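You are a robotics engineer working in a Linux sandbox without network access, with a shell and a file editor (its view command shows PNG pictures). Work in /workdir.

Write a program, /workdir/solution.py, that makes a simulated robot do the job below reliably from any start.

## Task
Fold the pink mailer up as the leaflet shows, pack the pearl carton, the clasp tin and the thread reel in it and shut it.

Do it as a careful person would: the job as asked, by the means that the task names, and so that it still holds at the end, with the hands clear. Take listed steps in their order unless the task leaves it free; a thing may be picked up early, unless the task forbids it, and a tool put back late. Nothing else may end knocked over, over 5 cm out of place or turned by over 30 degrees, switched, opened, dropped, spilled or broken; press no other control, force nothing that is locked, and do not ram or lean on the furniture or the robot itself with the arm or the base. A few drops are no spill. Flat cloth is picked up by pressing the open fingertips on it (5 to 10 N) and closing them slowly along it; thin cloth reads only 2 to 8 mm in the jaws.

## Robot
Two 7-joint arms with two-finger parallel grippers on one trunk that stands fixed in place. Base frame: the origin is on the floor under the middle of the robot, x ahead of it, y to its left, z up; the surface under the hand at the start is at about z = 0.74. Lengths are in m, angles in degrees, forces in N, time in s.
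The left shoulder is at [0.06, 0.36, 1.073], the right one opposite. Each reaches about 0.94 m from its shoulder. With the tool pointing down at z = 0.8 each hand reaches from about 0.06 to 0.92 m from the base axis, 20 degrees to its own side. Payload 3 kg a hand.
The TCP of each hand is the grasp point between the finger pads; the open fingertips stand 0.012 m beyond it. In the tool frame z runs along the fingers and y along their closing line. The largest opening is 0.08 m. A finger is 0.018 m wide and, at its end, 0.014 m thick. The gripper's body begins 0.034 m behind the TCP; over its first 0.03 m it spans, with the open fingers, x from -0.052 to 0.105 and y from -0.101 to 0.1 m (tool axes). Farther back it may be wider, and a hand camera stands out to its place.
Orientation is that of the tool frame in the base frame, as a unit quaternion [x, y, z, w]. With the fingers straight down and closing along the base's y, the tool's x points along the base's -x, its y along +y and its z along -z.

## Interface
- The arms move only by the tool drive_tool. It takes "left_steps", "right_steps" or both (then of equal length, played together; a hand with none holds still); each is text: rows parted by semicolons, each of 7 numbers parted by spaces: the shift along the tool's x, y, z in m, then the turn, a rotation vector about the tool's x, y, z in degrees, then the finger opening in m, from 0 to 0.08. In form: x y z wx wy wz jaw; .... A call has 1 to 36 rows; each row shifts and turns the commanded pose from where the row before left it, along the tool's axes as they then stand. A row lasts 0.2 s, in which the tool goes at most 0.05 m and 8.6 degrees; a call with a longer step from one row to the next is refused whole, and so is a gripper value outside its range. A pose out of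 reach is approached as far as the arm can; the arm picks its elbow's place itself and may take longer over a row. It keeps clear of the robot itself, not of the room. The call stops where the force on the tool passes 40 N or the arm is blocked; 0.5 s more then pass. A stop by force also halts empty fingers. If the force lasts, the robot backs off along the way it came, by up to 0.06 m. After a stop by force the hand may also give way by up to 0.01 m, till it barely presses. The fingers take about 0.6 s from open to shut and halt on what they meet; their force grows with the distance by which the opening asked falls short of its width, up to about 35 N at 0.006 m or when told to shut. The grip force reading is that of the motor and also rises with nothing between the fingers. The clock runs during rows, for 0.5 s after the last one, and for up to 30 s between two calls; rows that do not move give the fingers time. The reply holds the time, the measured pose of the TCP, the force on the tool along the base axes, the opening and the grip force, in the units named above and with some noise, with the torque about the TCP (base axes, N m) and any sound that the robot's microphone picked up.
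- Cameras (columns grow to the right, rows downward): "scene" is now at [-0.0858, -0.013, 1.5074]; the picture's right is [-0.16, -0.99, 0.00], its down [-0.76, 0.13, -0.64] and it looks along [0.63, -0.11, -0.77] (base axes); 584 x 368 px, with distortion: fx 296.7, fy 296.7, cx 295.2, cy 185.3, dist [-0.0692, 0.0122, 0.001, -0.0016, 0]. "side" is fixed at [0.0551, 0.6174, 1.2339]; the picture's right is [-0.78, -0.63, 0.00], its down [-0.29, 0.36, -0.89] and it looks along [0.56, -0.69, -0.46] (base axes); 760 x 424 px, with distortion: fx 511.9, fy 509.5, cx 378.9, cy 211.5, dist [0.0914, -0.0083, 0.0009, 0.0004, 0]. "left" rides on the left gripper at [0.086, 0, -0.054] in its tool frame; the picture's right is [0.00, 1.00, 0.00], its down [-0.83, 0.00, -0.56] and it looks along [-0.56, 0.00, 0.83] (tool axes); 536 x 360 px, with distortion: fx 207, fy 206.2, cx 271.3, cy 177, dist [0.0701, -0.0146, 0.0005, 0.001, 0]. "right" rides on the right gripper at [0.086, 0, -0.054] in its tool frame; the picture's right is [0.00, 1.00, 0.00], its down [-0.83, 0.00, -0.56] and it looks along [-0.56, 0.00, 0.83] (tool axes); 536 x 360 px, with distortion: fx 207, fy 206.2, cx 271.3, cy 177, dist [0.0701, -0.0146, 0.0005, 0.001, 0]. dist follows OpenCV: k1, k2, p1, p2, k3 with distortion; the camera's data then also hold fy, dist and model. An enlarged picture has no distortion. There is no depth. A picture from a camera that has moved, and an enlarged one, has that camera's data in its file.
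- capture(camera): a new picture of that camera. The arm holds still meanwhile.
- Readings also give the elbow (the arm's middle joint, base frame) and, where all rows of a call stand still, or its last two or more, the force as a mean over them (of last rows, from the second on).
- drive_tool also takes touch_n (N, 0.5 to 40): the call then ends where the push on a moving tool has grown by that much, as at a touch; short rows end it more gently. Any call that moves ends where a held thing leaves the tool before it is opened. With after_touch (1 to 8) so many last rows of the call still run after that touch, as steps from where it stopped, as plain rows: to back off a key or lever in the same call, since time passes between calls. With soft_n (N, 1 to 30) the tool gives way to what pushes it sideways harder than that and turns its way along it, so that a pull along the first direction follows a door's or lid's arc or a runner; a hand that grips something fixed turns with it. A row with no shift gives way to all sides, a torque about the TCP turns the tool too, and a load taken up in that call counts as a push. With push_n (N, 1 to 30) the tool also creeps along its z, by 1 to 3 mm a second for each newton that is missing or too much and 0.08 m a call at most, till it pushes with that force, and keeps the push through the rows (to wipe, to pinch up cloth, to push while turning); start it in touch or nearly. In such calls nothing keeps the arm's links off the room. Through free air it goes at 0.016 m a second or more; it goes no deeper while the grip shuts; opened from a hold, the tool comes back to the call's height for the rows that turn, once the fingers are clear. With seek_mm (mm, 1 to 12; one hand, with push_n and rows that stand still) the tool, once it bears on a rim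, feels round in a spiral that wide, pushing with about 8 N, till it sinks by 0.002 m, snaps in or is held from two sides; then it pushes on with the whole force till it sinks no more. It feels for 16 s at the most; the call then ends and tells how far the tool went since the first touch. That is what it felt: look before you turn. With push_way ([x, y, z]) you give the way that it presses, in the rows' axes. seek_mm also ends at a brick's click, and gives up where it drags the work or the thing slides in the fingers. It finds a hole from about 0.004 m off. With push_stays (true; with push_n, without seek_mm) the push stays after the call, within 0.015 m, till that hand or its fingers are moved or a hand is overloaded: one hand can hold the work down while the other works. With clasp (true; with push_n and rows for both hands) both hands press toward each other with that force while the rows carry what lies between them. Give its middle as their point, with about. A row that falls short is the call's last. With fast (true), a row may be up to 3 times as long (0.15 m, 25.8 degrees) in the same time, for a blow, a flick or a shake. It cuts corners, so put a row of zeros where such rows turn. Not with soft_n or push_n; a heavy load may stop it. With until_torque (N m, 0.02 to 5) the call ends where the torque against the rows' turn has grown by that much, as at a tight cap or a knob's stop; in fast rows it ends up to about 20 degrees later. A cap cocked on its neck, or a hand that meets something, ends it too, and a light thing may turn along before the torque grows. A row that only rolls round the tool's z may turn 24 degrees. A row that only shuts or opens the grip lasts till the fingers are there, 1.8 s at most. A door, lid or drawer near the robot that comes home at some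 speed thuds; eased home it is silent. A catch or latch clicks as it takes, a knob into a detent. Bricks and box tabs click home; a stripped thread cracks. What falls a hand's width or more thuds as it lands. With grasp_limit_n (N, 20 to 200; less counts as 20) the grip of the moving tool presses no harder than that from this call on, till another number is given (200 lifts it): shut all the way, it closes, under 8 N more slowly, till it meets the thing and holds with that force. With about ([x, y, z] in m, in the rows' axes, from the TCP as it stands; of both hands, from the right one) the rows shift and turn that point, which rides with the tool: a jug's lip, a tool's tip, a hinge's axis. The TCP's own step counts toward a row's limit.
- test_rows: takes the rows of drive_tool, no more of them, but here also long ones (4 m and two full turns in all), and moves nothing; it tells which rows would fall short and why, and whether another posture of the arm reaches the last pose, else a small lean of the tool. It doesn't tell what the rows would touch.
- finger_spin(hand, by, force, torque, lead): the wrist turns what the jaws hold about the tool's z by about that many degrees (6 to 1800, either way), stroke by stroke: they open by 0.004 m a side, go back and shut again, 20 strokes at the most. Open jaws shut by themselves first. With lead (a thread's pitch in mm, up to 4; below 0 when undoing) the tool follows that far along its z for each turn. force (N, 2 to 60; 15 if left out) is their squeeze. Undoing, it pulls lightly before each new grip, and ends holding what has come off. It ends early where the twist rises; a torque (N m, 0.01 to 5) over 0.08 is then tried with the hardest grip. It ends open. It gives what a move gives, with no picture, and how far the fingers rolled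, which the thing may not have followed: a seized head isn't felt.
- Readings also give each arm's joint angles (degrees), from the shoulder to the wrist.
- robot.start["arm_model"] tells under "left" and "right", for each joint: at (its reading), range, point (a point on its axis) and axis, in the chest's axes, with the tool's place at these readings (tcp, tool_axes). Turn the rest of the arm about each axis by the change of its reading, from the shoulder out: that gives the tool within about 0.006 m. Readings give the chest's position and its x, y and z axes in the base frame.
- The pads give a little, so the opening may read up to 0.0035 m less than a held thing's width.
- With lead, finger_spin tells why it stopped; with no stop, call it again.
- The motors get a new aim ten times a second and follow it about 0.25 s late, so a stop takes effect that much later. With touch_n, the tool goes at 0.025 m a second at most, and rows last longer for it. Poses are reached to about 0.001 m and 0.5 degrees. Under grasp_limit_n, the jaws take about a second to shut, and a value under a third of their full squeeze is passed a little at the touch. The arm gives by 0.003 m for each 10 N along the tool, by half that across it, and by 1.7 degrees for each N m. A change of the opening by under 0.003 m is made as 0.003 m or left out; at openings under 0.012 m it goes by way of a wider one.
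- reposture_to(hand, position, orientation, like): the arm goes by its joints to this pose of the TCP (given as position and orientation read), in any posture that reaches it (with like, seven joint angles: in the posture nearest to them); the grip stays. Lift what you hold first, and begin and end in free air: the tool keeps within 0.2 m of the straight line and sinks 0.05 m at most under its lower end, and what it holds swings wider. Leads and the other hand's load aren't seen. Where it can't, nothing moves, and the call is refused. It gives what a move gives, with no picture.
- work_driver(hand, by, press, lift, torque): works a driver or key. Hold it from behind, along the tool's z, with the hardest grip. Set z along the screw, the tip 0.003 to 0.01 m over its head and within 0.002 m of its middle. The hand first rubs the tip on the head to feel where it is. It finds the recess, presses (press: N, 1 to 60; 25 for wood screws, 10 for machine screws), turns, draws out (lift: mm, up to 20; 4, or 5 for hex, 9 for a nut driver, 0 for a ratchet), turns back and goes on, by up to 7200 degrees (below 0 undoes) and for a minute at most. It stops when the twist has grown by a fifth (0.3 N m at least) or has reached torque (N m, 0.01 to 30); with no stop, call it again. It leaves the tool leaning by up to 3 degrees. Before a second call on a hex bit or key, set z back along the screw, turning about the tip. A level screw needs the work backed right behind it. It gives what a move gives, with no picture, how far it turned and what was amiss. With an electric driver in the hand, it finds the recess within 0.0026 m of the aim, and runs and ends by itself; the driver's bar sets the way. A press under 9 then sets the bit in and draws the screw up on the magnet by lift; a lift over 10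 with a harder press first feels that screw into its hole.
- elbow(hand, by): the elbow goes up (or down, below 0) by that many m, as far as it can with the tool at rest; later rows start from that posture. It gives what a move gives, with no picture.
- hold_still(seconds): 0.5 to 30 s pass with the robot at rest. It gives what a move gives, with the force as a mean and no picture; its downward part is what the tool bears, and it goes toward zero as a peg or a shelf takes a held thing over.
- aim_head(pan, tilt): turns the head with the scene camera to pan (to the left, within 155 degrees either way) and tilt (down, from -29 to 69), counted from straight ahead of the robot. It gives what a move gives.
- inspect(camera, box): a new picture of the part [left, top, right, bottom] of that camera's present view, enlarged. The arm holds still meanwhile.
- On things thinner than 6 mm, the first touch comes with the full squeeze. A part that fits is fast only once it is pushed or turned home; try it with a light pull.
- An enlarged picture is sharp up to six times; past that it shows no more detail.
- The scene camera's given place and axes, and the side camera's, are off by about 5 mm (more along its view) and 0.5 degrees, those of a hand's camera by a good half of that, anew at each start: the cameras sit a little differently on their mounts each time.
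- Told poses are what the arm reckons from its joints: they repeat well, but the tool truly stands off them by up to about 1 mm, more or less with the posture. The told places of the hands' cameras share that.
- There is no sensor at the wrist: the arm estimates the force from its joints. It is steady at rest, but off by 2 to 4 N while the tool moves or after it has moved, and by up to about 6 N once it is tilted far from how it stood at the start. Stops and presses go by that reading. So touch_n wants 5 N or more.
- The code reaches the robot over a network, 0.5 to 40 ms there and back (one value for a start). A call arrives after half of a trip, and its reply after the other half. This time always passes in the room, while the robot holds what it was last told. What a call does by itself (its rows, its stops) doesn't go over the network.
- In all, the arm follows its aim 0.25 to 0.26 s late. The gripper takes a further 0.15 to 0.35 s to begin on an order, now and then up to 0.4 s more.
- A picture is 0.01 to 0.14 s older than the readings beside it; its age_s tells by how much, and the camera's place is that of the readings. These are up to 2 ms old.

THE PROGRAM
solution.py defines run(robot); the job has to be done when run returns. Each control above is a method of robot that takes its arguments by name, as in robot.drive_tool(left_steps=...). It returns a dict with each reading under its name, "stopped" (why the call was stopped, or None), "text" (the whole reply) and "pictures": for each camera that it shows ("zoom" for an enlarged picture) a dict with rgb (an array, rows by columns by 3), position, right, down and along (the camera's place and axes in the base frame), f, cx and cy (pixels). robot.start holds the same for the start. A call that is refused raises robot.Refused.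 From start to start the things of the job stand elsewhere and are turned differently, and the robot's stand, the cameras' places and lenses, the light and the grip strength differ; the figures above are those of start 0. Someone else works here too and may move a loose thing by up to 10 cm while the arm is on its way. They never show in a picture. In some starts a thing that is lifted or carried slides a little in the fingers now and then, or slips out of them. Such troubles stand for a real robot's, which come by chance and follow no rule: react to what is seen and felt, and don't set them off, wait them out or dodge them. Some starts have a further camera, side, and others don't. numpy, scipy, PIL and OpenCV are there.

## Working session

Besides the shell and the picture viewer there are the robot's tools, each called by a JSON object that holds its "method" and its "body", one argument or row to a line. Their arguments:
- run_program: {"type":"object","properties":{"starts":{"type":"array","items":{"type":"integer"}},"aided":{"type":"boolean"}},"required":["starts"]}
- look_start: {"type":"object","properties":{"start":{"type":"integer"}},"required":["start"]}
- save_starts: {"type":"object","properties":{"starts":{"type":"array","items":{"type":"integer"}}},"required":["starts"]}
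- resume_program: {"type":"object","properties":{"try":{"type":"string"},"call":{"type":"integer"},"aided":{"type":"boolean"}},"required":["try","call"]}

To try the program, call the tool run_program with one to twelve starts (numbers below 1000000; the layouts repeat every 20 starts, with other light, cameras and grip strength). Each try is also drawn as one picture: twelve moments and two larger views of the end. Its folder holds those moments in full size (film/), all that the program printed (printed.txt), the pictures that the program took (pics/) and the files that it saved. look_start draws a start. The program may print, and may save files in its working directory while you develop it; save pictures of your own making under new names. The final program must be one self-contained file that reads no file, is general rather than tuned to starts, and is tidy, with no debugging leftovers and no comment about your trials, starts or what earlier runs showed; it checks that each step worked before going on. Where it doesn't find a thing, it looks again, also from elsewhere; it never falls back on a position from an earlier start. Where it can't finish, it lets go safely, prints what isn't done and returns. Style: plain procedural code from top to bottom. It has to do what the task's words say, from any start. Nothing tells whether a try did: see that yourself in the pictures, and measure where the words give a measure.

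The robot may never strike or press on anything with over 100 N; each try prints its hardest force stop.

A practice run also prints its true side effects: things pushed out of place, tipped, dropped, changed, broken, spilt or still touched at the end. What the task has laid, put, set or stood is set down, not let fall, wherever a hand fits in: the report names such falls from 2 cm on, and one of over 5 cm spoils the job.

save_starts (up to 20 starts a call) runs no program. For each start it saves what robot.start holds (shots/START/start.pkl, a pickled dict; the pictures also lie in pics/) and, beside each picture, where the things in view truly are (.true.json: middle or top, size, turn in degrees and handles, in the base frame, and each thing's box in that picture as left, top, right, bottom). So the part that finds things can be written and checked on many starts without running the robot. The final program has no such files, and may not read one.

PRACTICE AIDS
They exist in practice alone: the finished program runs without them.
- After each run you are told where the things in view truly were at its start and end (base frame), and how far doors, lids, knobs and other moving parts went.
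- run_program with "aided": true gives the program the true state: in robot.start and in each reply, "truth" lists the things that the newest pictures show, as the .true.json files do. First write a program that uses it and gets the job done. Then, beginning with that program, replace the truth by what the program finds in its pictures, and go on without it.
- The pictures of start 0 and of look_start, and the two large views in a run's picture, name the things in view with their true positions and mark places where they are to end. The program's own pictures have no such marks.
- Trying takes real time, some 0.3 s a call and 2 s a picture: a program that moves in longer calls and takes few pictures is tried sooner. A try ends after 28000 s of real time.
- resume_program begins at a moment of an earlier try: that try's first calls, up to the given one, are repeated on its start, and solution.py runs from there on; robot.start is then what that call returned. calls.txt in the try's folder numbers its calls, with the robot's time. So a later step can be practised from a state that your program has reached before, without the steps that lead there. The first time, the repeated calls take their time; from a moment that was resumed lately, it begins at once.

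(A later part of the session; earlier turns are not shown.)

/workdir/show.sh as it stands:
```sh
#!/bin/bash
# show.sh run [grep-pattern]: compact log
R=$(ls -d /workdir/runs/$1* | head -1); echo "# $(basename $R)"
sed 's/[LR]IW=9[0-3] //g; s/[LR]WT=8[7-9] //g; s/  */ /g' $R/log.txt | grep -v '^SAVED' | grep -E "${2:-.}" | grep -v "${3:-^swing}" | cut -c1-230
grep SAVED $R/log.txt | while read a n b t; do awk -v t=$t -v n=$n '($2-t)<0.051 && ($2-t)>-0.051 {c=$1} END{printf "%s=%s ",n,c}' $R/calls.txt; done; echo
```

{"method": "run_program", "body": {
  "starts": [0,15,10],
  "aided": true
}}

```text
start 0: the program ran to its end; ended at 840 s after 322 calls; force stops 0; side effects: none; picture: runs/085_start0/film.png
truly, at the start (base frame, m): pink mailer middle [0.509, 0.07, 0.741], turned -86.0 degrees; pearl carton middle [0.628, -0.228, 0.759], turned -80.0 degrees; pink mailer inside top [0.513, 0.07, 0.743], turned -86.0 degrees; clasp tin middle [0.549, -0.242, 0.758], turned -84.0 degrees; thread reel middle [0.469, -0.242, 0.758], turned -84.0 degrees; beige project board middle [0.549, -0.237, 0.745], turned -84.0 degrees; pink mailer right inner wall middle [0.522, -0.119, 0.741], turned to 0.0 degrees (shut 90.0, open 0.0); pink mailer back wall middle [0.595, 0.075, 0.741], turned to -0.0 degrees (shut 90.0, open 0.0); pink mailer left back ear middle [0.586, 0.184, 0.741], turned to 0.0 degrees (shut 90.0, open 0.0); pink mailer right wall top middle [0.52, -0.085, 0.741], turned to 0.0 degrees (shut 90.0, open 0.0); pink mailer left lid wing middle [0.672, 0.181, 0.741], turned to 0.0 degrees (shut 90.0, open 0.0); pink mailer left outer wall middle [0.501, 0.189, 0.741], turned to -0.0 degrees (shut 90.0, open 0.0); pink mailer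 lid middle [0.678, 0.081, 0.741], turned to -0.0 degrees (shut 90.0, open 0.0); teal t-shirt middle [0.706, -0.462, 0.776], its own corners (two of the hem, then the upper outer ends) [[0.71, -0.541, 0.745], [0.702, -0.469, 0.745], [0.804, -0.412, 0.745], [0.629, -0.516, 0.745]], the middle of its top edge [0.729, -0.378, 0.749], 20% lying open; pink mailer left wall top middle [0.499, 0.224, 0.741], turned to 0.0 degrees (shut 90.0, open 0.0); pink mailer right front ear middle [0.433, -0.045, 0.741], turned to -0.0 degrees (shut 90.0, open 0.0)
truly, at the end (base frame, m): pink mailer middle [0.502, 0.196, 0.741], turned -93.0 degrees; pearl carton middle [0.501, 0.223, 0.752], turned 178.0 degrees; pink mailer inside top [0.506, 0.195, 0.743], turned -93.0 degrees; clasp tin middle [0.499, 0.165, 0.751], turned -86.0 degrees; thread reel middle [0.503, 0.226, 0.769], turned -86.0 degrees; beige project board middle [0.549, -0.237, 0.745], turned -84.0 degrees; pink mailer right wall top middle [0.498, 0.11, 0.805], turned to 78.5 degrees (shut 90.0, open 0.0); pink mailer right lid wing middle [0.495, 0.122, 0.817], turned to 97.9 degrees (shut 90.0, open 0.0); pink mailer right outer wall middle [0.498, 0.107, 0.773], turned to 89.7 degrees (shut 90.0, open 0.0); pink mailer right back ear middle [0.527, 0.109, 0.771], turned to 89.5 degrees (shut 90.0, open 0.0); pink mailer right inner wall middle [0.498, 0.114, 0.775], turned to 100.7 degrees (shut 90.0, open 0.0); pink mailer right front ear middle [0.468, 0.112, 0.771], turned to 89.5 degrees (shut 90.0, open 0.0); pink mailer left wall top middle [0.506, 0.281, 0.805], turned to 88.5 degrees (shut 90.0, open 0.0); pink mailer left lid wing middle [0.502, 0.27, 0.817], turned to 96.1 degrees (shut 90.0, open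 0.0); teal t-shirt middle [0.706, -0.462, 0.776], its own corners (two of the hem, then the upper outer ends) [[0.71, -0.541, 0.745], [0.702, -0.469, 0.745], [0.804, -0.412, 0.745], [0.629, -0.516, 0.745]], the middle of its top edge [0.729, -0.378, 0.749], 20% lying open; pink mailer left outer wall middle [0.506, 0.284, 0.773], turned to 89.6 degrees (shut 90.0, open 0.0)
truly, parts that move: pink mailer right inner wall turns from 90 (shut) to 0 (open) degrees: 0 at the start, 0 to 112.3 on the way, 100.7 at the end; pink mailer back wall turns from 90 (shut) to 0 (open) degrees: -0 at the start, -0.1 to 136.4 on the way, 91.2 at the end; pink mailer left back ear turns from 90 (shut) to 0 (open) degrees: 0 at the start, -1.3 to 135.7 on the way, 89.5 at the end; pink mailer right wall top turns from 90 (shut) to 0 (open) degrees: 0 at the start, -0.1 to 80.1 on the way, 78.5 at the end; pink mailer left lid wing turns from 90 (shut) to 0 (open) degrees: 0 at the start, -1.5 to 162.9 on the way, 96.1 at the end; pink mailer left outer wall turns from 90 (shut) to 0 (open) degrees: -0 at the start, -0 to 90.4 on the way, 89.6 at the end; pink mailer lid turns from 90 (shut) to 0 (open) degrees: -0 at the start, -6.9 to 87 on the way, 52.2 at the end; pink mailer left wall top turns from 90 (shut) to 0 (open) degrees: 0 at the start, 0 to 99.2 on the way, 88.5 at the end

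start 15: the program ran to its end; ended at 125 s after 71 calls; force stops 0; side effects: none; picture: runs/085_start15/film.png
truly, at the start (base frame, m): pink mailer middle [0.457, 0.225, 0.741], turned 8.0 degrees; pearl carton middle [0.488, -0.178, 0.759], turned 138.0 degrees; pink mailer inside top [0.456, 0.229, 0.743], turned 8.0 degrees; clasp tin middle [0.542, -0.118, 0.758], turned 134.0 degrees; thread reel middle [0.605, -0.069, 0.758], turned 134.0 degrees; beige project board middle [0.545, -0.122, 0.745], turned 134.0 degrees; teal t-shirt middle [0.656, -0.412, 0.776], its own corners (two of the hem, then the upper outer ends) [[0.66, -0.491, 0.745], [0.652, -0.419, 0.745], [0.754, -0.362, 0.745], [0.579, -0.466, 0.745]], the middle of its top edge [0.679, -0.328, 0.749], 20% lying open; pink mailer right wall top middle [0.61, 0.248, 0.741], turned to 0.0 degrees (shut 90.0, open 0.0); white basket middle [0.665, -0.415, 0.782], turned 0.0 degrees; pink mailer right outer wall middle [0.575, 0.242, 0.741], turned to -0.0 degrees (shut 90.0, open 0.0); pink mailer right inner wall middle [0.644, 0.253, 0.741], turned to 0.0 degrees (shut 90.0, open 0.0); pink mailer right back ear middle [0.552, 0.324, 0.741], turned to 0.0 degrees (shut 90.0, open 0.0); pink mailer right front ear middle [0.576, 0.158, 0.741], turned to -0.0 degrees (shut 90.0, open 0.0); pink mailer right lid wing middle [0.531, 0.407, 0.741], turned to 0.0 degrees (shut 90.0, open 0.0); pink mailer back wall middle [0.444, 0.31, 0.741], turned to -0.0 degrees (shut 90.0, open 0.0); pink mailer front wall middle [0.469, 0.141, 0.741], turned to 0.0 degrees (shut 90.0, open 0.0)
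truly, at the end (base frame, m): pink mailer middle [0.333, 0.168, 0.742], turned -88.0 degrees; pearl carton middle [0.488, -0.178, 0.759], turned 138.0 degrees; pink mailer inside top [0.337, 0.168, 0.743], turned -88.0 degrees; clasp tin middle [0.542, -0.118, 0.758], turned 134.0 degrees; thread reel middle [0.605, -0.069, 0.758], turned 134.0 degrees; pink mailer back wall middle [0.419, 0.17, 0.741], turned to -0.0 degrees (shut 90.0, open 0.0); pink mailer right outer wall middle [0.336, 0.048, 0.742], turned to 0.0 degrees (shut 90.0, open 0.0); pink mailer front wall middle [0.248, 0.165, 0.742], turned to 0.0 degrees (shut 90.0, open 0.0); pink mailer right back ear middle [0.42, 0.061, 0.742], turned to 0.0 degrees (shut 90.0, open 0.0); pink mailer right front ear middle [0.252, 0.057, 0.742], turned to 0.1 degrees (shut 90.0, open 0.0); pink mailer right wall top middle [0.337, 0.013, 0.742], turned to -0.1 degrees (shut 90.0, open 0.0); pink mailer left outer wall middle [0.33, 0.288, 0.742], turned to 0.0 degrees (shut 90.0, open 0.0); pink mailer left back ear middle [0.414, 0.279, 0.742], turned to 0.1 degrees (shut 90.0, open 0.0); pink mailer lid middle [0.502, 0.173, 0.742], turned to 0.0 degrees (shut 90.0, open 0.0); pink mailer left front ear middle [0.246, 0.274, 0.742], turned to 0.0 degrees (shut 90.0, open 0.0); pink mailer right inner wall middle [0.338, -0.021, 0.742], turned to 0.0 degrees (shut 90.0, open 0.0)
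truly, parts that move: pink mailer right wall top turns from 90 (shut) to 0 (open) degrees: 0 at the start, -0.1 to 0 on the way, -0.1 at the end; pink mailer right outer wall turns from 90 (shut) to 0 (open) degrees: -0 at the start, -0 to -0 on the way, 0 at the end; pink mailer right inner wall turns from 90 (shut) to 0 (open) degrees: 0 at the start, 0 to 0.1 on the way, 0 at the end; pink mailer right back ear turns from 90 (shut) to 0 (open) degrees: 0 at the start, 0 to 0 on the way, 0 at the end; pink mailer right front ear turns from 90 (shut) to 0 (open) degrees: -0 at the start, -0 to 0.1 on the way, 0.1 at the end; pink mailer right lid wing turns from 90 (shut) to 0 (open) degrees: 0 at the start, 0 to 0 on the way, 0 at the end; pink mailer back wall turns from 90 (shut) to 0 (open) degrees: -0 at the start, -0 to -0 on the way, -0 at the end; pink mailer front wall turns from 90 (shut) to 0 (open) degrees: 0 at the start, 0 to 0 on the way, 0 at the end

start 10: the program ran to its end; ended at 277 s after 131 calls; force stops 0; side effects: mailer right side is still touched; picture: runs/085_start10/film.png
truly, at the start (base frame, m): pink mailer middle [0.584, 0.208, 0.741], turned 10.0 degrees; pearl carton middle [0.577, -0.194, 0.759], turned 140.0 degrees; pink mailer inside top [0.583, 0.212, 0.743], turned 10.0 degrees; clasp tin middle [0.629, -0.133, 0.758], turned 136.0 degrees; thread reel middle [0.691, -0.081, 0.758], turned 136.0 degrees; pink mailer right back ear middle [0.676, 0.31, 0.741], turned to 0.0 degrees (shut 90.0, open 0.0); pink mailer right outer wall middle [0.702, 0.229, 0.741], turned to -0.0 degrees (shut 90.0, open 0.0); pink mailer back wall middle [0.569, 0.292, 0.741], turned to -0.0 degrees (shut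 90.0, open 0.0); pink mailer right wall top middle [0.736, 0.235, 0.741], turned to 0.0 degrees (shut 90.0, open 0.0); pink mailer right front ear middle [0.706, 0.144, 0.741], turned to -0.0 degrees (shut 90.0, open 0.0); pink mailer right inner wall middle [0.77, 0.241, 0.741], turned to 0.0 degrees (shut 90.0, open 0.0); pink mailer front wall middle [0.599, 0.124, 0.741], turned to 0.0 degrees (shut 90.0, open 0.0); pink mailer right lid wing middle [0.653, 0.392, 0.741], turned to 0.0 degrees (shut 90.0, open 0.0); pink mailer lid middle [0.554, 0.375, 0.741], turned to -0.0 degrees (shut 90.0, open 0.0); pink mailer left back ear middle [0.462, 0.272, 0.741], turned to 0.0 degrees (shut 90.0, open 0.0); pink mailer left outer wall middle [0.466, 0.187, 0.741], turned to -0.0 degrees (shut 90.0, open 0.0)
truly, at the end (base frame, m): pink mailer middle [0.463, 0.209, 0.741], turned -90.0 degrees; pearl carton middle [0.577, -0.194, 0.759], turned 140.0 degrees; pink mailer inside top [0.467, 0.209, 0.743], turned -90.0 degrees; clasp tin middle [0.629, -0.133, 0.758], turned 136.0 degrees; thread reel middle [0.691, -0.081, 0.758], turned 136.0 degrees; pink mailer right wall top middle [0.464, 0.054, 0.741], turned to 0.1 degrees (shut 90.0, open 0.0); pink mailer right outer wall middle [0.464, 0.089, 0.741], turned to -0.0 degrees (shut 90.0, open 0.0); pink mailer right inner wall middle [0.464, 0.02, 0.742], turned to 0.0 degrees (shut 90.0, open 0.0); pink mailer tuck flap middle [0.705, 0.21, 0.797], turned to 0.0 degrees (shut 90.0, open 0.0); pink mailer right front ear middle [0.402, 0.1, 0.77], turned to 0.1 degrees (shut 90.0, open 0.0); pink mailer right back ear middle [0.547, 0.1, 0.75], turned to 0.1 degrees (shut 90.0, open 0.0); pink mailer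 lid middle [0.628, 0.21, 0.774], turned to 0.4 degrees (shut 90.0, open 0.0); pink mailer right lid wing middle [0.629, 0.109, 0.774], turned to 0.0 degrees (shut 90.0, open 0.0); pink mailer front wall middle [0.401, 0.208, 0.772], turned to 74.2 degrees (shut 90.0, open 0.0); pink mailer back wall middle [0.548, 0.209, 0.75], turned to 16.1 degrees (shut 90.0, open 0.0); pink mailer left lid wing middle [0.627, 0.31, 0.774], turned to 0.1 degrees (shut 90.0, open 0.0)
truly, parts that move: pink mailer right back ear turns from 90 (shut) to 0 (open) degrees: 0 at the start, 0 to 0.1 on the way, 0.1 at the end; pink mailer right outer wall turns from 90 (shut) to 0 (open) degrees: -0 at the start, -0 to 0.6 on the way, -0 at the end; pink mailer back wall turns from 90 (shut) to 0 (open) degrees: -0 at the start, -0 to 45.1 on the way, 16.1 at the end; pink mailer right wall top turns from 90 (shut) to 0 (open) degrees: 0 at the start, -0.1 to 0.1 on the way, 0.1 at the end; pink mailer right front ear turns from 90 (shut) to 0 (open) degrees: -0 at the start, -0 to 0.1 on the way, 0.1 at the end; pink mailer right inner wall turns from 90 (shut) to 0 (open) degrees: 0 at the start, 0 to 0 on the way, 0 at the end; pink mailer front wall turns from 90 (shut) to 0 (open) degrees: 0 at the start, 0 to 128.6 on the way, 74.2 at the end; pink mailer right lid wing turns from 90 (shut) to 0 (open) degrees: 0 at the start, 0 to 0 on the way, 0 at the end
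```

```bash
cd /workdir; for r in $(ls -t runs | head -3 | sort); do ./show.sh $r | sed '1,/^LOOK cal/{/^#/!d}'; done
```

```text
# 085_start0
[-5.6 6.4 -0.5 0.3 1.6 -5.7] [ 0.4 -0.2 0.1 2. 7.6 1.9]
LOOK 0.88 [379.3 162. -88.9] err [ 0.7 -0. -0.1]
== raise_walls t=58
a110 l[20.7 -6.8 3.1] F[-3 0 13] g39.9 r[39.8 -39.6 50.3] F[-1 -4 5] FW=102 M(0 6 1 y-0 t0) 
LOOK 0.85 [382.6 161.6 -88.9] err [ 1.4 0.4 -0.1] F 54/nan
up r[39.1 -52.4 34.3] F[-0 -2 13] g2.9 FW=89 M(-0 3 1 y-0 t0) 
most r[40.2 -39.5 31.0] F[-0 1 3] g2.9 FW=115 M(1 0 1 y-0 t0) 
rest r[40.2 -69.6 89.2] F[-0 -2 1] g49.6 FW=64 M(1 1 2 y-0 t0) 
up r[39.7 -53.5 50.4] F[-2 -1 6] g2.7 FW=89 M(1 2 2 y-0 t0) 
most r[39.9 -23.3 39.7] F[1 0 4] g2.7 FW=129 M(1 0 1 y-0 t0) 
rest r[40.3 -69.8 90.0] F[1 -0 1] g50.2 FW=76 M(1 1 2 y-0 t0) 
LOOK 0.89 [382.1 161.1 -89.2] err [ 1.9 -0.1 0.2] F 88/nan
up r[39.8 -54.1 38.2] F[0 -3 9] g2.9 FW=90 M(0 -0 2 y0 t0) 
tilt l[-49.6 85.9 2.9] F[-5 -2 15] g39.9 r[40.7 -16.1 116.2] F[-1 -3 -3] g2.9 BW=46 FW=49 M(1 18 41 y0 t46) 
free l[-50.2 85.0 139.3] F[-4 1 0] g40.1 r[40.4 -48.1 149.5] F[-2 -0 -0] g39.9 BW=17 FW=74 M(1 3 17 y0 t17) 
down l[-49.9 84.9 139.5] F[-4 -1 -1] g40.1 r[151.2 -2.9 3.0] F[-1 -2 8] BW=17 FW=74 M(1 -0 1 y0 t0) 
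a100 l[19.6 21.0 198.4] F[-4 -0 -0] r[150.4 -3.2 3.0] F[-1 -1 8] BW=92 FW=74 L=10 M(-0 -1 2 y1 t0) TF=3 
a139 l[20.4 -12.4 63.6] F[-2 1 1] BW=136 FW=74 L=4 M(-0 -2 2 y1 t0) RBE=-3 RLW=-21 
back l[19.8 170.0 256.9] F[-2 -1 -0] r[150.4 -3.3 3.0] F[-2 -1 8] BW=79 FW=74 M(-0 -2 2 y1 t0) RLW=-8 
LOOK 0.86 [370.7 208.7 -89.3] err [1.3 1.3 0.3] F 80/nan B 80/nan L 1/nan
== first_ear t=267
up r[40.3 -54.4 46.2] F[-0 -1 3] g2.9 BW=76 FW=90 M(1 0 2 y0 t0) RLW=-8 
most BW=66 FW=88 LBE=127 M(0 1 2 y0 t0) 
rest BW=66 FW=88 LBE=74 M(0 0 2 y0 t0) 
LOOK 0.86 [489.7 197.6 -90.3] err [1.3 1.4 0.3] F 85/nan B 67/nan L -1/nan LBE 74/nan
== right_side t=329
brace l[-74.2 -49.2 23.5] F[-2 0 8] g2.9 BW=87 FW=92 LBE=74 M(1 2 2 y0 t0) 
brace l[-73.0 -50.4 23.3] F[-4 2 6] g2.9 BW=89 FW=93 LBE=79 M(2 0 2 y0 t0) 
most BW=89 FW=92 LBE=81 M(1 0 2 y0 t0) RFE=138 RLW=-8 
rest BW=89 FW=92 LBE=81 M(1 0 2 y0 t0) RFE=82 
most BW=89 FW=93 LBE=80 M(1 0 2 y0 t0) RBE=135 RFE=111 RLW=-8 
rest BW=89 FW=93 LBE=80 M(1 0 2 y0 t0) RFE=106 RLW=-8 
under l[-72.9 -31.5 68.0] F[-3 -0 10] g2.9 r[224.2 -19.5 38.0] F[2 -1 -0] BW=89 FW=93 LBE=80 LOW=3 M(2 6 25 y0 t26) 
a90 l[-72.9 -51.7 23.5] F[-4 -1 5] g2.9 r[88.1 -29.5 134.8] F[1 -2 1] FW=93 LBE=80 M(1 0 2 y0 t0) RFE=102 RIW=6 RLW=-8 ROW=87 RWT=8 
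p110 l[-73.2 -52.4 23.3] F[-3 -2 8] g2.9 r[38.3 -0.3 58.2] F[0 -0 4] g79.4 FW=92 LBE=80 M(1 0 2 y0 t0) RIW=42 RLW=-8 RWT=66 
squeeze l[-73.3 -51.4 23.7] F[-6 -2 9] g2.9 r[84.7 1.1 25.0] F[-0 -0 -1] g9.3 BW=88 FW=91 LBE=78 M(-0 1 2 y0 t1) RIW=112 RWT=68 
press r[84.0 1.8 21.2] F[4 -3 16] g9.3 BW=85 FW=83 LBE=78 M(-1 3 1 y0 t0) RIW=107 RWT=73 
open r[82.8 1.9 20.6] F[1 -1 11] g20.3 BW=85 FW=83 LBE=78 M(-1 3 1 y0 t0) RIW=100 RWT=80 heard: click, click
home r[82.4 2.1 20.5] F[1 -3 16] g20.3 BW=89 FW=88 M(-1 3 1 y-1 t0) RIW=99 RLW=-8 RWT=80 
LOOK 0.84 [491. 197.4 -91.3] err [2. 1.6 0.3] L -1/nan
== left_side t=472
hold r[55.0 -56.4 41.6] F[-1 -2 1] g2.9 BW=89 FW=88 LBE=74 M(-1 0 2 y0 t0) RIW=99 RLW=-8 RWT=80 
most BW=89 FW=88 LBE=74 LFE=141 M(-1 -1 2 y0 t0) RIW=99 RWT=80 
rest BW=89 FW=88 LFE=83 M(-1 0 2 y0 t0) RIW=99 RLW=-8 RWT=80 
most BW=89 FW=88 LBE=136 LFE=84 M(-1 0 2 y0 t0) RIW=99 RWT=80 
rest BW=89 FW=88 LFE=84 M(-1 0 2 y0 t0) RIW=99 RWT=80 
under l[-224.2 -19.7 38.2] F[-4 -1 -1] r[55.0 -27.0 85.5] F[1 -1 1] g2.9 BW=89 FW=88 M(-1 6 26 y0 t25) RIW=99 RLW=-8 RWT=80 
a90 l[-88.4 -29.3 134.8] F[-5 0 0] r[55.2 -55.7 42.1] F[-0 -0 2] g2.9 FW=88 LIW=6 LOW=87 LWT=7 M(0 1 2 y0 t1) RIW=99 RWT=80 
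p110 l[-38.5 -0.6 56.9] F[-2 -1 1] g79.4 r[55.3 -55.8 42.0] F[-0 0 2] g2.9 FW=88 LIW=10 LWT=96 M(0 1 2 y0 t0) RIW=99 RWT=80 
squeeze l[-84.5 2.1 25.0] F[-5 0 2] g9.1 r[205.2 -89.0 117.8] F[-1 -2 0] g39.9 BW=87 FW=87 LIW=110 LWT=70 M(0 1 2 y0 t0) RIW=99 RWT=80 
press l[-85.9 3.5 21.5] F[-8 -4 22] g10.8 BW=87 FW=87 LIW=108 LWT=70 M(-2 2 2 y0 t0) RIW=99 RWT=80 
open l[-84.7 3.5 19.3] F[-4 -3 14] g20.3 BW=89 FW=89 M(-1 2 1 y0 t0) RIW=99 RWT=80 heard: click, click
home l[-84.6 3.6 19.2] F[-5 -6 23] g20.3 BW=89 FW=89 LWT=90 M(-1 2 1 y0 t0) RIW=99 RWT=80 
LOOK 0.78 [492.5 197.2 -91.3] err [0.5 0.8 0.3] L 1/nan
== pack_all t=605
GOOD pearl carton [0.628, -0.228, 0.759] [0.628, -0.228, 0.759] -80.0
grip r[421.8 145.1 19.2] F[-1 -1 2] g48.8 M(-1 0 1 y0 t0) RIW=99 RLW=-8 RWT=80 
low r[-30.0 -0.5 22.5] F[0 -1 -0] g48.8 BW=89 FW=89 M(-1 0 1 y0 t0) RIW=99 
GOOD clasp tin [0.549, -0.242, 0.758] [0.549, -0.242, 0.758] -84.0
grip r[437.8 66.0 17.4] F[-1 -1 0] g47.5 M(-6 -1 1 y0 t0) RIW=99 RLW=-8 RWT=80 
low r[31.1 0.3 22.1] F[-1 -2 1] g47.5 BW=89 FW=89 M(0 -0 1 y1 t0) RIW=99 RWT=80 
GOOD thread reel [0.469, -0.242, 0.758] [0.469, -0.242, 0.758] -84.0
grip r[440.0 -14.0 16.7] F[-1 -1 2] g46.7 M(5 -0 1 y0 t0) RIW=99 RLW=-8 RWT=80 
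low r[-27.8 0.2 30.7] F[-1 -0 2] g46.7 BW=89 FW=89 M(5 -0 1 y0 t0) RIW=99 RWT=80 
LOOK 0.81 [491.2 195.5 -91.2] err [0.8 0.5 0.2]
== fold_flaps t=681
hold l[-55.2 -54.9 41.2] F[-4 -2 -1] g2.9 BW=89 FW=89 M(-0 -2 2 y0 t0) RIW=99 
t41 BW=89 FW=89 M(-0 -2 2 y0 t0) RIW=99 
most r[49.7 38.9 123.5] F[1 -2 -0] g11.2 FW=89 M(-1 -1 2 y1 t0) RLW=164 RWT=80 TF=41 
rest BW=90 FW=89 M(-0 -2 2 y0 t0) RLW=98 RWT=80 
hold r[84.5 -30.0 45.8] F[-0 -1 0] g9.5 BW=90 FW=89 M(-0 -2 1 y0 t0) RIW=100 RLW=98 RWT=80 
most l[-49.5 38.8 123.5] F[-1 -3 -1] g12.5 FW=89 LLW=163 M(-0 -1 2 y0 t0) RIW=101 RLW=98 RWT=80 TF=41 
rest BW=90 FW=89 LLW=96 M(-0 -2 2 y0 t0) RIW=101 RLW=98 RWT=80 
LOOK 0.87 [489. 195.6 -92. ] err [-0. 0.4 1. ] L -1/nan T 45/nan LW 96/96 RW 162/98
== shut t=801
l8 r[0.2 10.0 151.5] F[-0 -3 4] g40.9 BW=90 FW=89 L=9 LLW=96 M(-0 -0 1 y1 t0) RIW=101 RLW=98 RWT=79 TF=114 
l56 r[-0.2 -37.2 88.0] F[2 -3 5] g37.2 FW=90 L=61 LLW=96 M(-1 15 1 y-0 t0) RIW=101 RLW=98 RWT=78 TF=95 
l64 r[-0.2 -39.3 74.9] F[1 -2 4] g37.0 FW=90 L=71 LLW=96 M(-1 19 1 y-0 t0) RIW=101 RLW=98 RWT=78 TF=85 
down r[-0.8 -11.9 69.5] F[7 -4 22] g35.5 FW=91 L=87 LLW=96 M(-2 18 1 y-0 t0) RIW=101 RLW=98 RWT=78 TF=38 
LOOK 0.83 [500.9 194.5 -93. ] err [ 1.1 1.5 -0. ] L 175/nan
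placed=34 front=46 set=71 lid=110 ear1=132 right=186 left=236 packed=270 wings=309 shut=322 
# 085_start10
[-7.1 1.5 15.4 9. 0.6 -3.1] [-1.5 -0. -0.9 1.3 4. -0.8]
LOOK 0.87 [482. 167.9 -88.9] err [ 0. -0.9 -0.1]
== raise_walls t=120
a110 l[20.3 -6.4 3.4] F[2 3 10] g39.7 r[39.5 -39.0 51.0] F[-3 -2 0] FW=105 M(1 3 1 y-0 t0) 
LOOK 0.77 [485. 167.5 -88.7] err [-1. -0.5 -0.3] F 59/nan
up r[38.9 -53.2 33.8] F[-0 1 8] g2.9 FW=89 M(-0 2 2 y-0 t0) 
most r[40.0 -40.1 31.0] F[3 1 3] g2.9 FW=116 M(1 0 2 y-0 t0) 
rest r[40.3 -69.6 89.2] F[-2 1 -2] g50.2 FW=64 M(1 0 2 y-0 t0) 
up r[39.2 -53.5 50.3] F[1 -2 6] g2.6 FW=89 M(1 1 1 y-0 t0) 
most r[39.7 -24.2 39.6] F[2 2 1] g2.6 FW=129 M(0 -1 1 y-0 t0) 
rest r[39.7 -69.1 90.3] F[-1 -1 -2] g49.9 FW=76 M(2 1 2 y-0 t0) 
LOOK 0.89 [485.4 167.3 -88.6] err [ 0.6 -1.3 -0.4] F 85/nan
up r[39.0 -54.4 38.5] F[3 -3 6] g2.9 FW=90 M(0 -0 2 y-0 t0) 
tilt l[-50.4 86.1 3.6] F[0 -1 14] g39.4 r[40.0 -16.0 115.8] F[-0 -1 -3] g2.9 BW=45 FW=50 M(1 18 41 y0 t46) 
free l[-50.7 85.0 139.8] F[2 -0 1] g39.7 r[39.8 -48.4 149.4] F[-1 -2 -2] g40.0 BW=16 FW=74 M(1 3 17 y0 t16) 
down l[-50.7 84.9 139.8] F[2 -1 1] g39.7 r[150.5 -2.9 3.3] F[0 -3 6] BW=16 FW=74 M(1 1 1 y0 t0) 
PROBE every row is in reach [ 8. 82. 18. 25. -12. 96. -165.]
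TROUBLE left hand out of reach, approached as far as the arm can: row 8 (row 8: the arm is stretched; short by 0.008 m and 0.0 degrees) ['job:1130', 'stages:1129', 'raise_walls:1055', 'raise_lid:531', 'go:352', 'go:148']
abort l[20.0 293.3 52.2] F[1 -0 2] r[150.5 -2.6 3.2] F[-1 -1 7] BW=16 FW=74 M(1 1 2 y0 t0) left hand out of reach, approached as far as the arm can: row 8 (row 8: the arm is stretched; short by 0.008 m and 0.0 degrees)
J [8, 82, 18, 25, -12, 96, -165] [6, 46, 35, 128, -5, -3, -57]
placed=67 front=78 set=105 
# 085_start15
[-6.3 8.2 -1.9 6.7 -1.3 -2.2] [-2.1 0.7 -3.9 -3.1 3.2 -0.7]
LOOK 0.87 [332. 168.5 -88.3] err [ 1. -0.5 0.3]
== raise_walls t=119
TROUBLE it found no way there; nothing moved ['job:1130', 'stages:1129', 'raise_walls:1048', 'raise_front_wall:445', 'swing:359']
abort l[19.3 20.0 120.1] F[-2 1 1] r[373.4 156.8 240.0] F[1 0 -2] M(1 1 2 y0 t0) 
J [-60, 34, 85, 148, -24, 56, -128] [85, -17, -64, 139, -20, 50, -55]
placed=67 
```

```bash
cd /workdir && wc -l src/*.py && cat mk.sh show.sh && cat src/motion.py src/card.py
```

```text
   36 src/card.py
   84 src/dev.py
   48 src/ears.py
  132 src/fold.py
   80 src/lid.py
  118 src/main.py
  246 src/motion.py
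   26 src/pack.py
   43 src/place.py
  111 src/side.py
  195 src/sight.py
 1119 total
#!/bin/bash
cd /workdir; cat src/motion.py src/card.py src/dev.py src/place.py src/fold.py src/ears.py src/side.py src/pack.py src/lid.py src/sight.py src/main.py exp/g0.py "$@" > solution.py; python3 -m py_compile solution.py; date
#!/bin/bash
# show.sh run [grep-pattern]: compact log
R=$(ls -d /workdir/runs/$1* | head -1); echo "# $(basename $R)"
sed 's/[LR]IW=9[0-3] //g; s/[LR]WT=8[7-9] //g; s/  */ /g' $R/log.txt | grep -v '^SAVED' | grep -E "${2:-.}" | grep -v "${3:-^swing}" | cut -c1-230
grep SAVED $R/log.txt | while read a n b t; do awk -v t=$t -v n=$n '($2-t)<0.051 && ($2-t)>-0.051 {c=$1} END{printf "%s=%s ",n,c}' $R/calls.txt; done; echo
import re
import numpy as np
import cv2
from types import SimpleNamespace
from scipy.optimize import least_squares
from scipy.spatial.transform import Rotation as Rot

TABLE = 0.74
CARD = 0.003
TIP = 0.012
HALF = 0.0087
HANDS = ('left', 'right')
SHOULDER = {'left': np.array([0.06, 0.36]), 'right': np.array([0.06, -0.36])}
SIDE = {'left': -1, 'right': 1}
MIDDLE_HEADING = {'left': -240, 'right': -90}
S = SimpleNamespace()


class Trouble(Exception):
    pass


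def sd(a):
    return np.sin(np.radians(a))


def cd(a):
    return np.cos(np.radians(a))


def wrap(a):
    return (a + 180) % 360 - 180


def spin(yaw):
    return Rot.from_euler('z', yaw, degrees=True)


def to_base(p):
    """Mailer frame (origin under the base's middle, x to the right wall, y to the lid) to base frame."""
    return np.array([S.box[0], S.box[1], TABLE]) + spin(S.box[2]).apply(p)


def to_box(p):
    return spin(-S.box[2]).apply(np.asarray(p) - [S.box[0], S.box[1], TABLE])


def turn_of(angles):
    """Tool turn from the heading of its camera side, its lean to that side and its lean to its +y side."""
    az, tx, ty = angles
    return Rot.from_euler('ZYX', [az, tx, 180 + ty], degrees=True)


def angles_of(turn, near):
    az, tx, ty = turn.as_euler('ZYX', degrees=True)
    return np.array([near + wrap(az - near), tx, wrap(ty - 180)])


def pose(point, az, tx=0, ty=0, jaw=0.0, on=(0, 0)):
    """Pose that brings the fingertips' point `on` (tool x, y) to a point of the base frame."""
    return SimpleNamespace(p=np.array(point, float), a=np.array([az, tx, ty], float), jaw=jaw,
                           on=np.array([on[0], on[1], on[2] if len(on) > 2 else TIP]))


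def at(point, az, tx=0, ty=0, jaw=0.0, on=(0, 0)):
    """The same, with point and heading in the mailer's frame."""
    return pose(to_base(point), az + S.box[2], tx, ty, jaw, on)


def tcp_of(q):
    turn = turn_of(q.a)
    return q.p - turn.apply(q.on), turn


def measured(hand):
    return np.array(S.now[hand + '_position']), Rot.from_quat(S.now[hand + '_orientation'])


def felt(hand):
    """Where the point of the last pose truly stands, in the base frame."""
    p, turn = measured(hand)
    return p + turn.apply(S.aim[hand].on)


def gap(hand):
    return S.now[hand + '_finger_gap']


def resync(hand):
    p, turn = measured(hand)
    old = S.aim[hand]
    S.aim[hand] = pose(p + turn.apply(old.on), *angles_of(turn, old.a[0]), old.jaw, old.on)


def shifted(hand, by=(0, 0, 0), jaw=None):
    """The hand's present pose, shifted in the mailer's frame."""
    q = S.aim[hand]
    return pose(q.p + spin(S.box[2]).apply(by), *q.a, q.jaw if jaw is None else jaw, q.on)


def turned(q, about, by):
    """A pose turned about a point of the mailer's frame, by a rotation vector (degrees) in that frame."""
    turn, centre = Rot.from_rotvec(spin(S.box[2]).apply(by), degrees=True), to_base(about)
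    return pose(centre + turn.apply(q.p - centre), *angles_of(turn * turn_of(q.a), q.a[0]), q.jaw, q.on)


def seen_from(q, on):
    return pose(q.p + turn_of(q.a).apply(on - q.on), *q.a, q.jaw, on)


def unwound(hand, q):
    """The same pose, with its heading counted so that this arm's wrist can turn to it."""
    middle = MIDDLE_HEADING[hand]
    return pose(q.p, middle + wrap(q.a[0] - middle), *q.a[1:], q.jaw, q.on)


def between(a, b, f):
    return pose(a.p + (b.p - a.p) * f, *(a.a + (b.a - a.a) * f), a.jaw + (b.jaw - a.jaw) * f, b.on)


def rows_of(a, poses):
    rows = []
    p, turn = tcp_of(a)
    for q in poses:
        p2, turn2 = tcp_of(q)
        step = [*turn.inv().apply(p2 - p), *(turn.inv() * turn2).as_rotvec(degrees=True), np.clip(q.jaw, 0, 0.08)]
        rows.append(' '.join('%.6f' % v for v in step))
        p, turn = p2, turn2
    return ';'.join(rows)


def go(ways, v=0.03, w=7, rest=0, slack=0.011, **options):
    """Drive one or both hands through their lists of poses; v (m) and w (degrees) are the most per row."""
    ways = {h: way if isinstance(way, list) else [way] for h, way in ways.items()}
    last = {h: S.aim[h] for h in ways}
    plan = {h: [] for h in ways}
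    for i in range(max(map(len, ways.values()))):
        goal = {h: unwound(h, way[min(i, len(way) - 1)]) for h, way in ways.items()}
        last = {h: seen_from(last[h], goal[h].on) for h in ways}
        n = max(max(np.linalg.norm(goal[h].p - last[h].p) / v, np.abs(goal[h].a - last[h].a).sum() / w) for h in ways)
        n = int(n + 0.999) or 1
        for h in ways:
            plan[h] += [between(last[h], goal[h], k / n) for k in range(1, n + 1)]
        last = goal
    for h in ways:
        plan[h] += [last[h]] * rest
    while plan[h]:
        play(plan, slack, options)


def play(plan, slack, options):
    """Send the first rows of a plan and strike them from it. Card that yields in the jaws stops a call, but does no harm."""
    S.now = S.robot.drive_tool(**{h + '_steps': rows_of(S.aim[h], way[:36]) for h, way in plan.items()}, **options)
    S.clicks += S.now['text'].count('click')
    stopped, rows = S.now['stopped'], max(map(len, plan.values()))
    if stopped and 'left the tool' in stopped and not S.carrying:
        done = min(int(re.search(r'row (\d+)', stopped + ' row 1')[1]), rows - 1)
        for h in HANDS:
            plan[h] = plan.get(h, [S.aim[h]] * rows)[done:]
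            resync(h)
        return
    short = [line for line in S.now['text'].split('\n') if 'out of reach' in line]
    for h, way in plan.items():
        S.aim[h], plan[h] = way[:36][-1], way[36:]
        if np.linalg.norm(felt(h) - S.aim[h].p) > slack:
            short.append('the %s hand fell short' % h)
    if stopped or short:
        for h in HANDS if stopped else plan:
            resync(h)
        raise Trouble(stopped or short[0])


def trim(*hands):
    """In free air, draw the reckoned pose toward the measured one, so that small errors don't add up."""
    for hand in hands:
        S.aim[hand].p += 0.5 * (felt(hand) - S.aim[hand].p)


def travel(ways, **options):
    go(ways, **options)
    trim(*ways)


def arm_at(hand, joints):
    """Where the joints' axes and the tool stand at these joint angles."""
    model = S.model[hand]
    turn, shift, points = np.eye(3), np.array(S.now['chest position']), []
    for point, axis, angle in zip(model['point'], model['axis'], np.radians(np.subtract(joints, model['at']))):
        points.append(turn @ point + shift)
        turn = turn @ Rot.from_rotvec(np.multiply(axis, angle)).as_matrix()
        shift = points[-1] - turn @ point
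    return np.array(points), turn @ model['tcp'] + shift, Rot.from_matrix(turn @ np.transpose(model['tool_axes']))


def posture(hand, q, wide):
    """Joint angles for a pose, with the forearm hardly twisted and the elbow swung outward by about `wide` degrees."""
    p, turn = tcp_of(q)
    low, high = np.transpose(S.model[hand]['range'])

    def misfit(joints):
        points, tcp, axes = arm_at(hand, joints)
        span, elbow = points[4] - points[0], points[3] - points[0]
        out = np.cross(span, [0, 0, 1]) / np.linalg.norm(span[:2])
        swivel = np.degrees(np.arctan2(SIDE[hand] * elbow @ out, elbow @ np.cross(out, span) / np.linalg.norm(span)))
        return [*(tcp - p) * 500, *(axes * turn.inv()).as_rotvec() * 100, (swivel - wide) / 15, joints[4] / 45, joints[2] / 200]

    bearing = np.degrees(np.arctan2(*(p[:2] - SHOULDER[hand])[::-1]))
    guess = [SIDE[hand] * bearing - wide, 25, wide, 130, 0, 40, SIDE[hand] * (bearing - q.a[0] - 180)]
    return least_squares(misfit, np.clip(guess, low + 10, high - 10), bounds=(low + 8, high - 8)).x


def swing(hand, q, wide=20):
    """Go through free air by the joints, and arrive with the elbow clear of the other arm and the wrist unwound."""
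    q = unwound(hand, q)
    p, turn = tcp_of(q)
    like = posture(hand, q, wide).tolist()
    try:
        S.now = S.robot.reposture_to(hand=hand, position=p.tolist(), orientation=turn.as_quat().tolist(), like=like)
    except S.robot.Refused as why:
        raise Trouble(str(why))
    S.aim[hand] = pose(q.p, *q.a, S.aim[hand].jaw, q.on)
    if S.now['stopped'] or np.linalg.norm(felt(hand) - q.p) > 0.006:
        resync(hand)
        raise Trouble(S.now['stopped'] or 'the %s arm did not get there' % hand)


def reach(hand, q, wide=20):
    """Swing to a pose near the mailer, coming from the hand's own side."""
    swing(hand, pose(q.p + (0, -0.14 * SIDE[hand], 0.02), *q.a, q.jaw, q.on), wide)
    swing(hand, q, wide)


def park(*hands):
    for hand in hands:
        q = pose((0.5, {'left': 0.62, 'right': -0.2}[hand], 0.98), MIDDLE_HEADING[hand])
        if np.linalg.norm(S.aim[hand].p - q.p) > 0.02:
            swing(hand, q)


def begin(robot):
    S.robot, S.now, S.model = robot, robot.start, robot.start['arm_model']
    S.box, S.angles, S.clicks, S.carrying = np.array([0.5, 0.2, -90.0]), {}, 0, False
    S.mounts = {'scene': np.zeros(6), 'right': np.zeros(6)}
    S.aim = {h: pose((0, 0, 0), -180, jaw=gap(h)) for h in HANDS}
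    for h in HANDS:
        resync(h)

def mirrored(half):
    return half + [(-x, y) for x, y in reversed(half)]


def blank_panels():
    """The blank: for each panel its parent, a point and the axis of its crease, and its outline when flat."""
    panels = {'base': (None, None, None, mirrored([(0.088, -0.054), (0.088, 0.054)])),
              'front': ('base', (0, -0.054), (-1, 0), mirrored([(0.0848, -0.054), (0.0848, -0.117), (0.011, -0.117), (0.006, -0.107)])),
              'back': ('base', (0, 0.054), (1, 0), mirrored([(0.0848, 0.054), (0.0848, 0.117)])),
              'lid': ('back', (0, 0.117), (1, 0), mirrored([(0.077, 0.117), (0.077, 0.2216)])),
              'tuck': ('lid', (0, 0.2216), (1, 0), mirrored([(0.072, 0.2216), (0.072, 0.26), (0.066, 0.273), (0.054, 0.278)]))}
    for side, s in SIDE.items():
        def add(name, parent, outline):
            panels[side + ' ' + name] = (parent, (s * outline[0][0], 0), (0, -s), [(s * x, y) for x, y in outline])
        add('outer', 'base', [(0.088, -0.054), (0.1512, -0.054), (0.1512, 0.054), (0.088, 0.054)])
        add('top', side + ' outer', [(0.1512, -0.051), (0.1582, -0.051), (0.1582, 0.051), (0.1512, 0.051)])
        add('inner', side + ' top', [(0.1582, -0.05), (0.2175, -0.05), (0.2175, 0.05), (0.1582, 0.05)])
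        add('wing', 'lid', [(0.077, 0.12), (0.1305, 0.163), (0.1305, 0.195), (0.077, 0.218)])
        for wall, k in (('front', -1), ('back', 1)):
            add(wall + ' ear', wall, [(0.0848, 0.058 * k), (0.1345, 0.058 * k), (0.1345, 0.099 * k), (0.11, 0.115 * k), (0.0848, 0.115 * k)])
    return panels


PANELS = blank_panels()


def folded(name, points, angles):
    """Where points of a panel (flat x, y and maybe the way out of its outer face) stand when the creases are at these angles."""
    points = np.atleast_2d(np.array(points, float))
    points = np.c_[points[:, :2], -points[:, 2] if points.shape[1] > 2 else np.zeros(len(points))]
    while name != 'base':
        parent, crease, axis, _ = PANELS[name]
        turn = Rot.from_rotvec(np.multiply([*axis, 0], angles.get(name, 0)), degrees=True)
        points, name = turn.apply(points - [*crease, 0]) + [*crease, 0], parent
    return points + [0, 0, CARD / 2]
```

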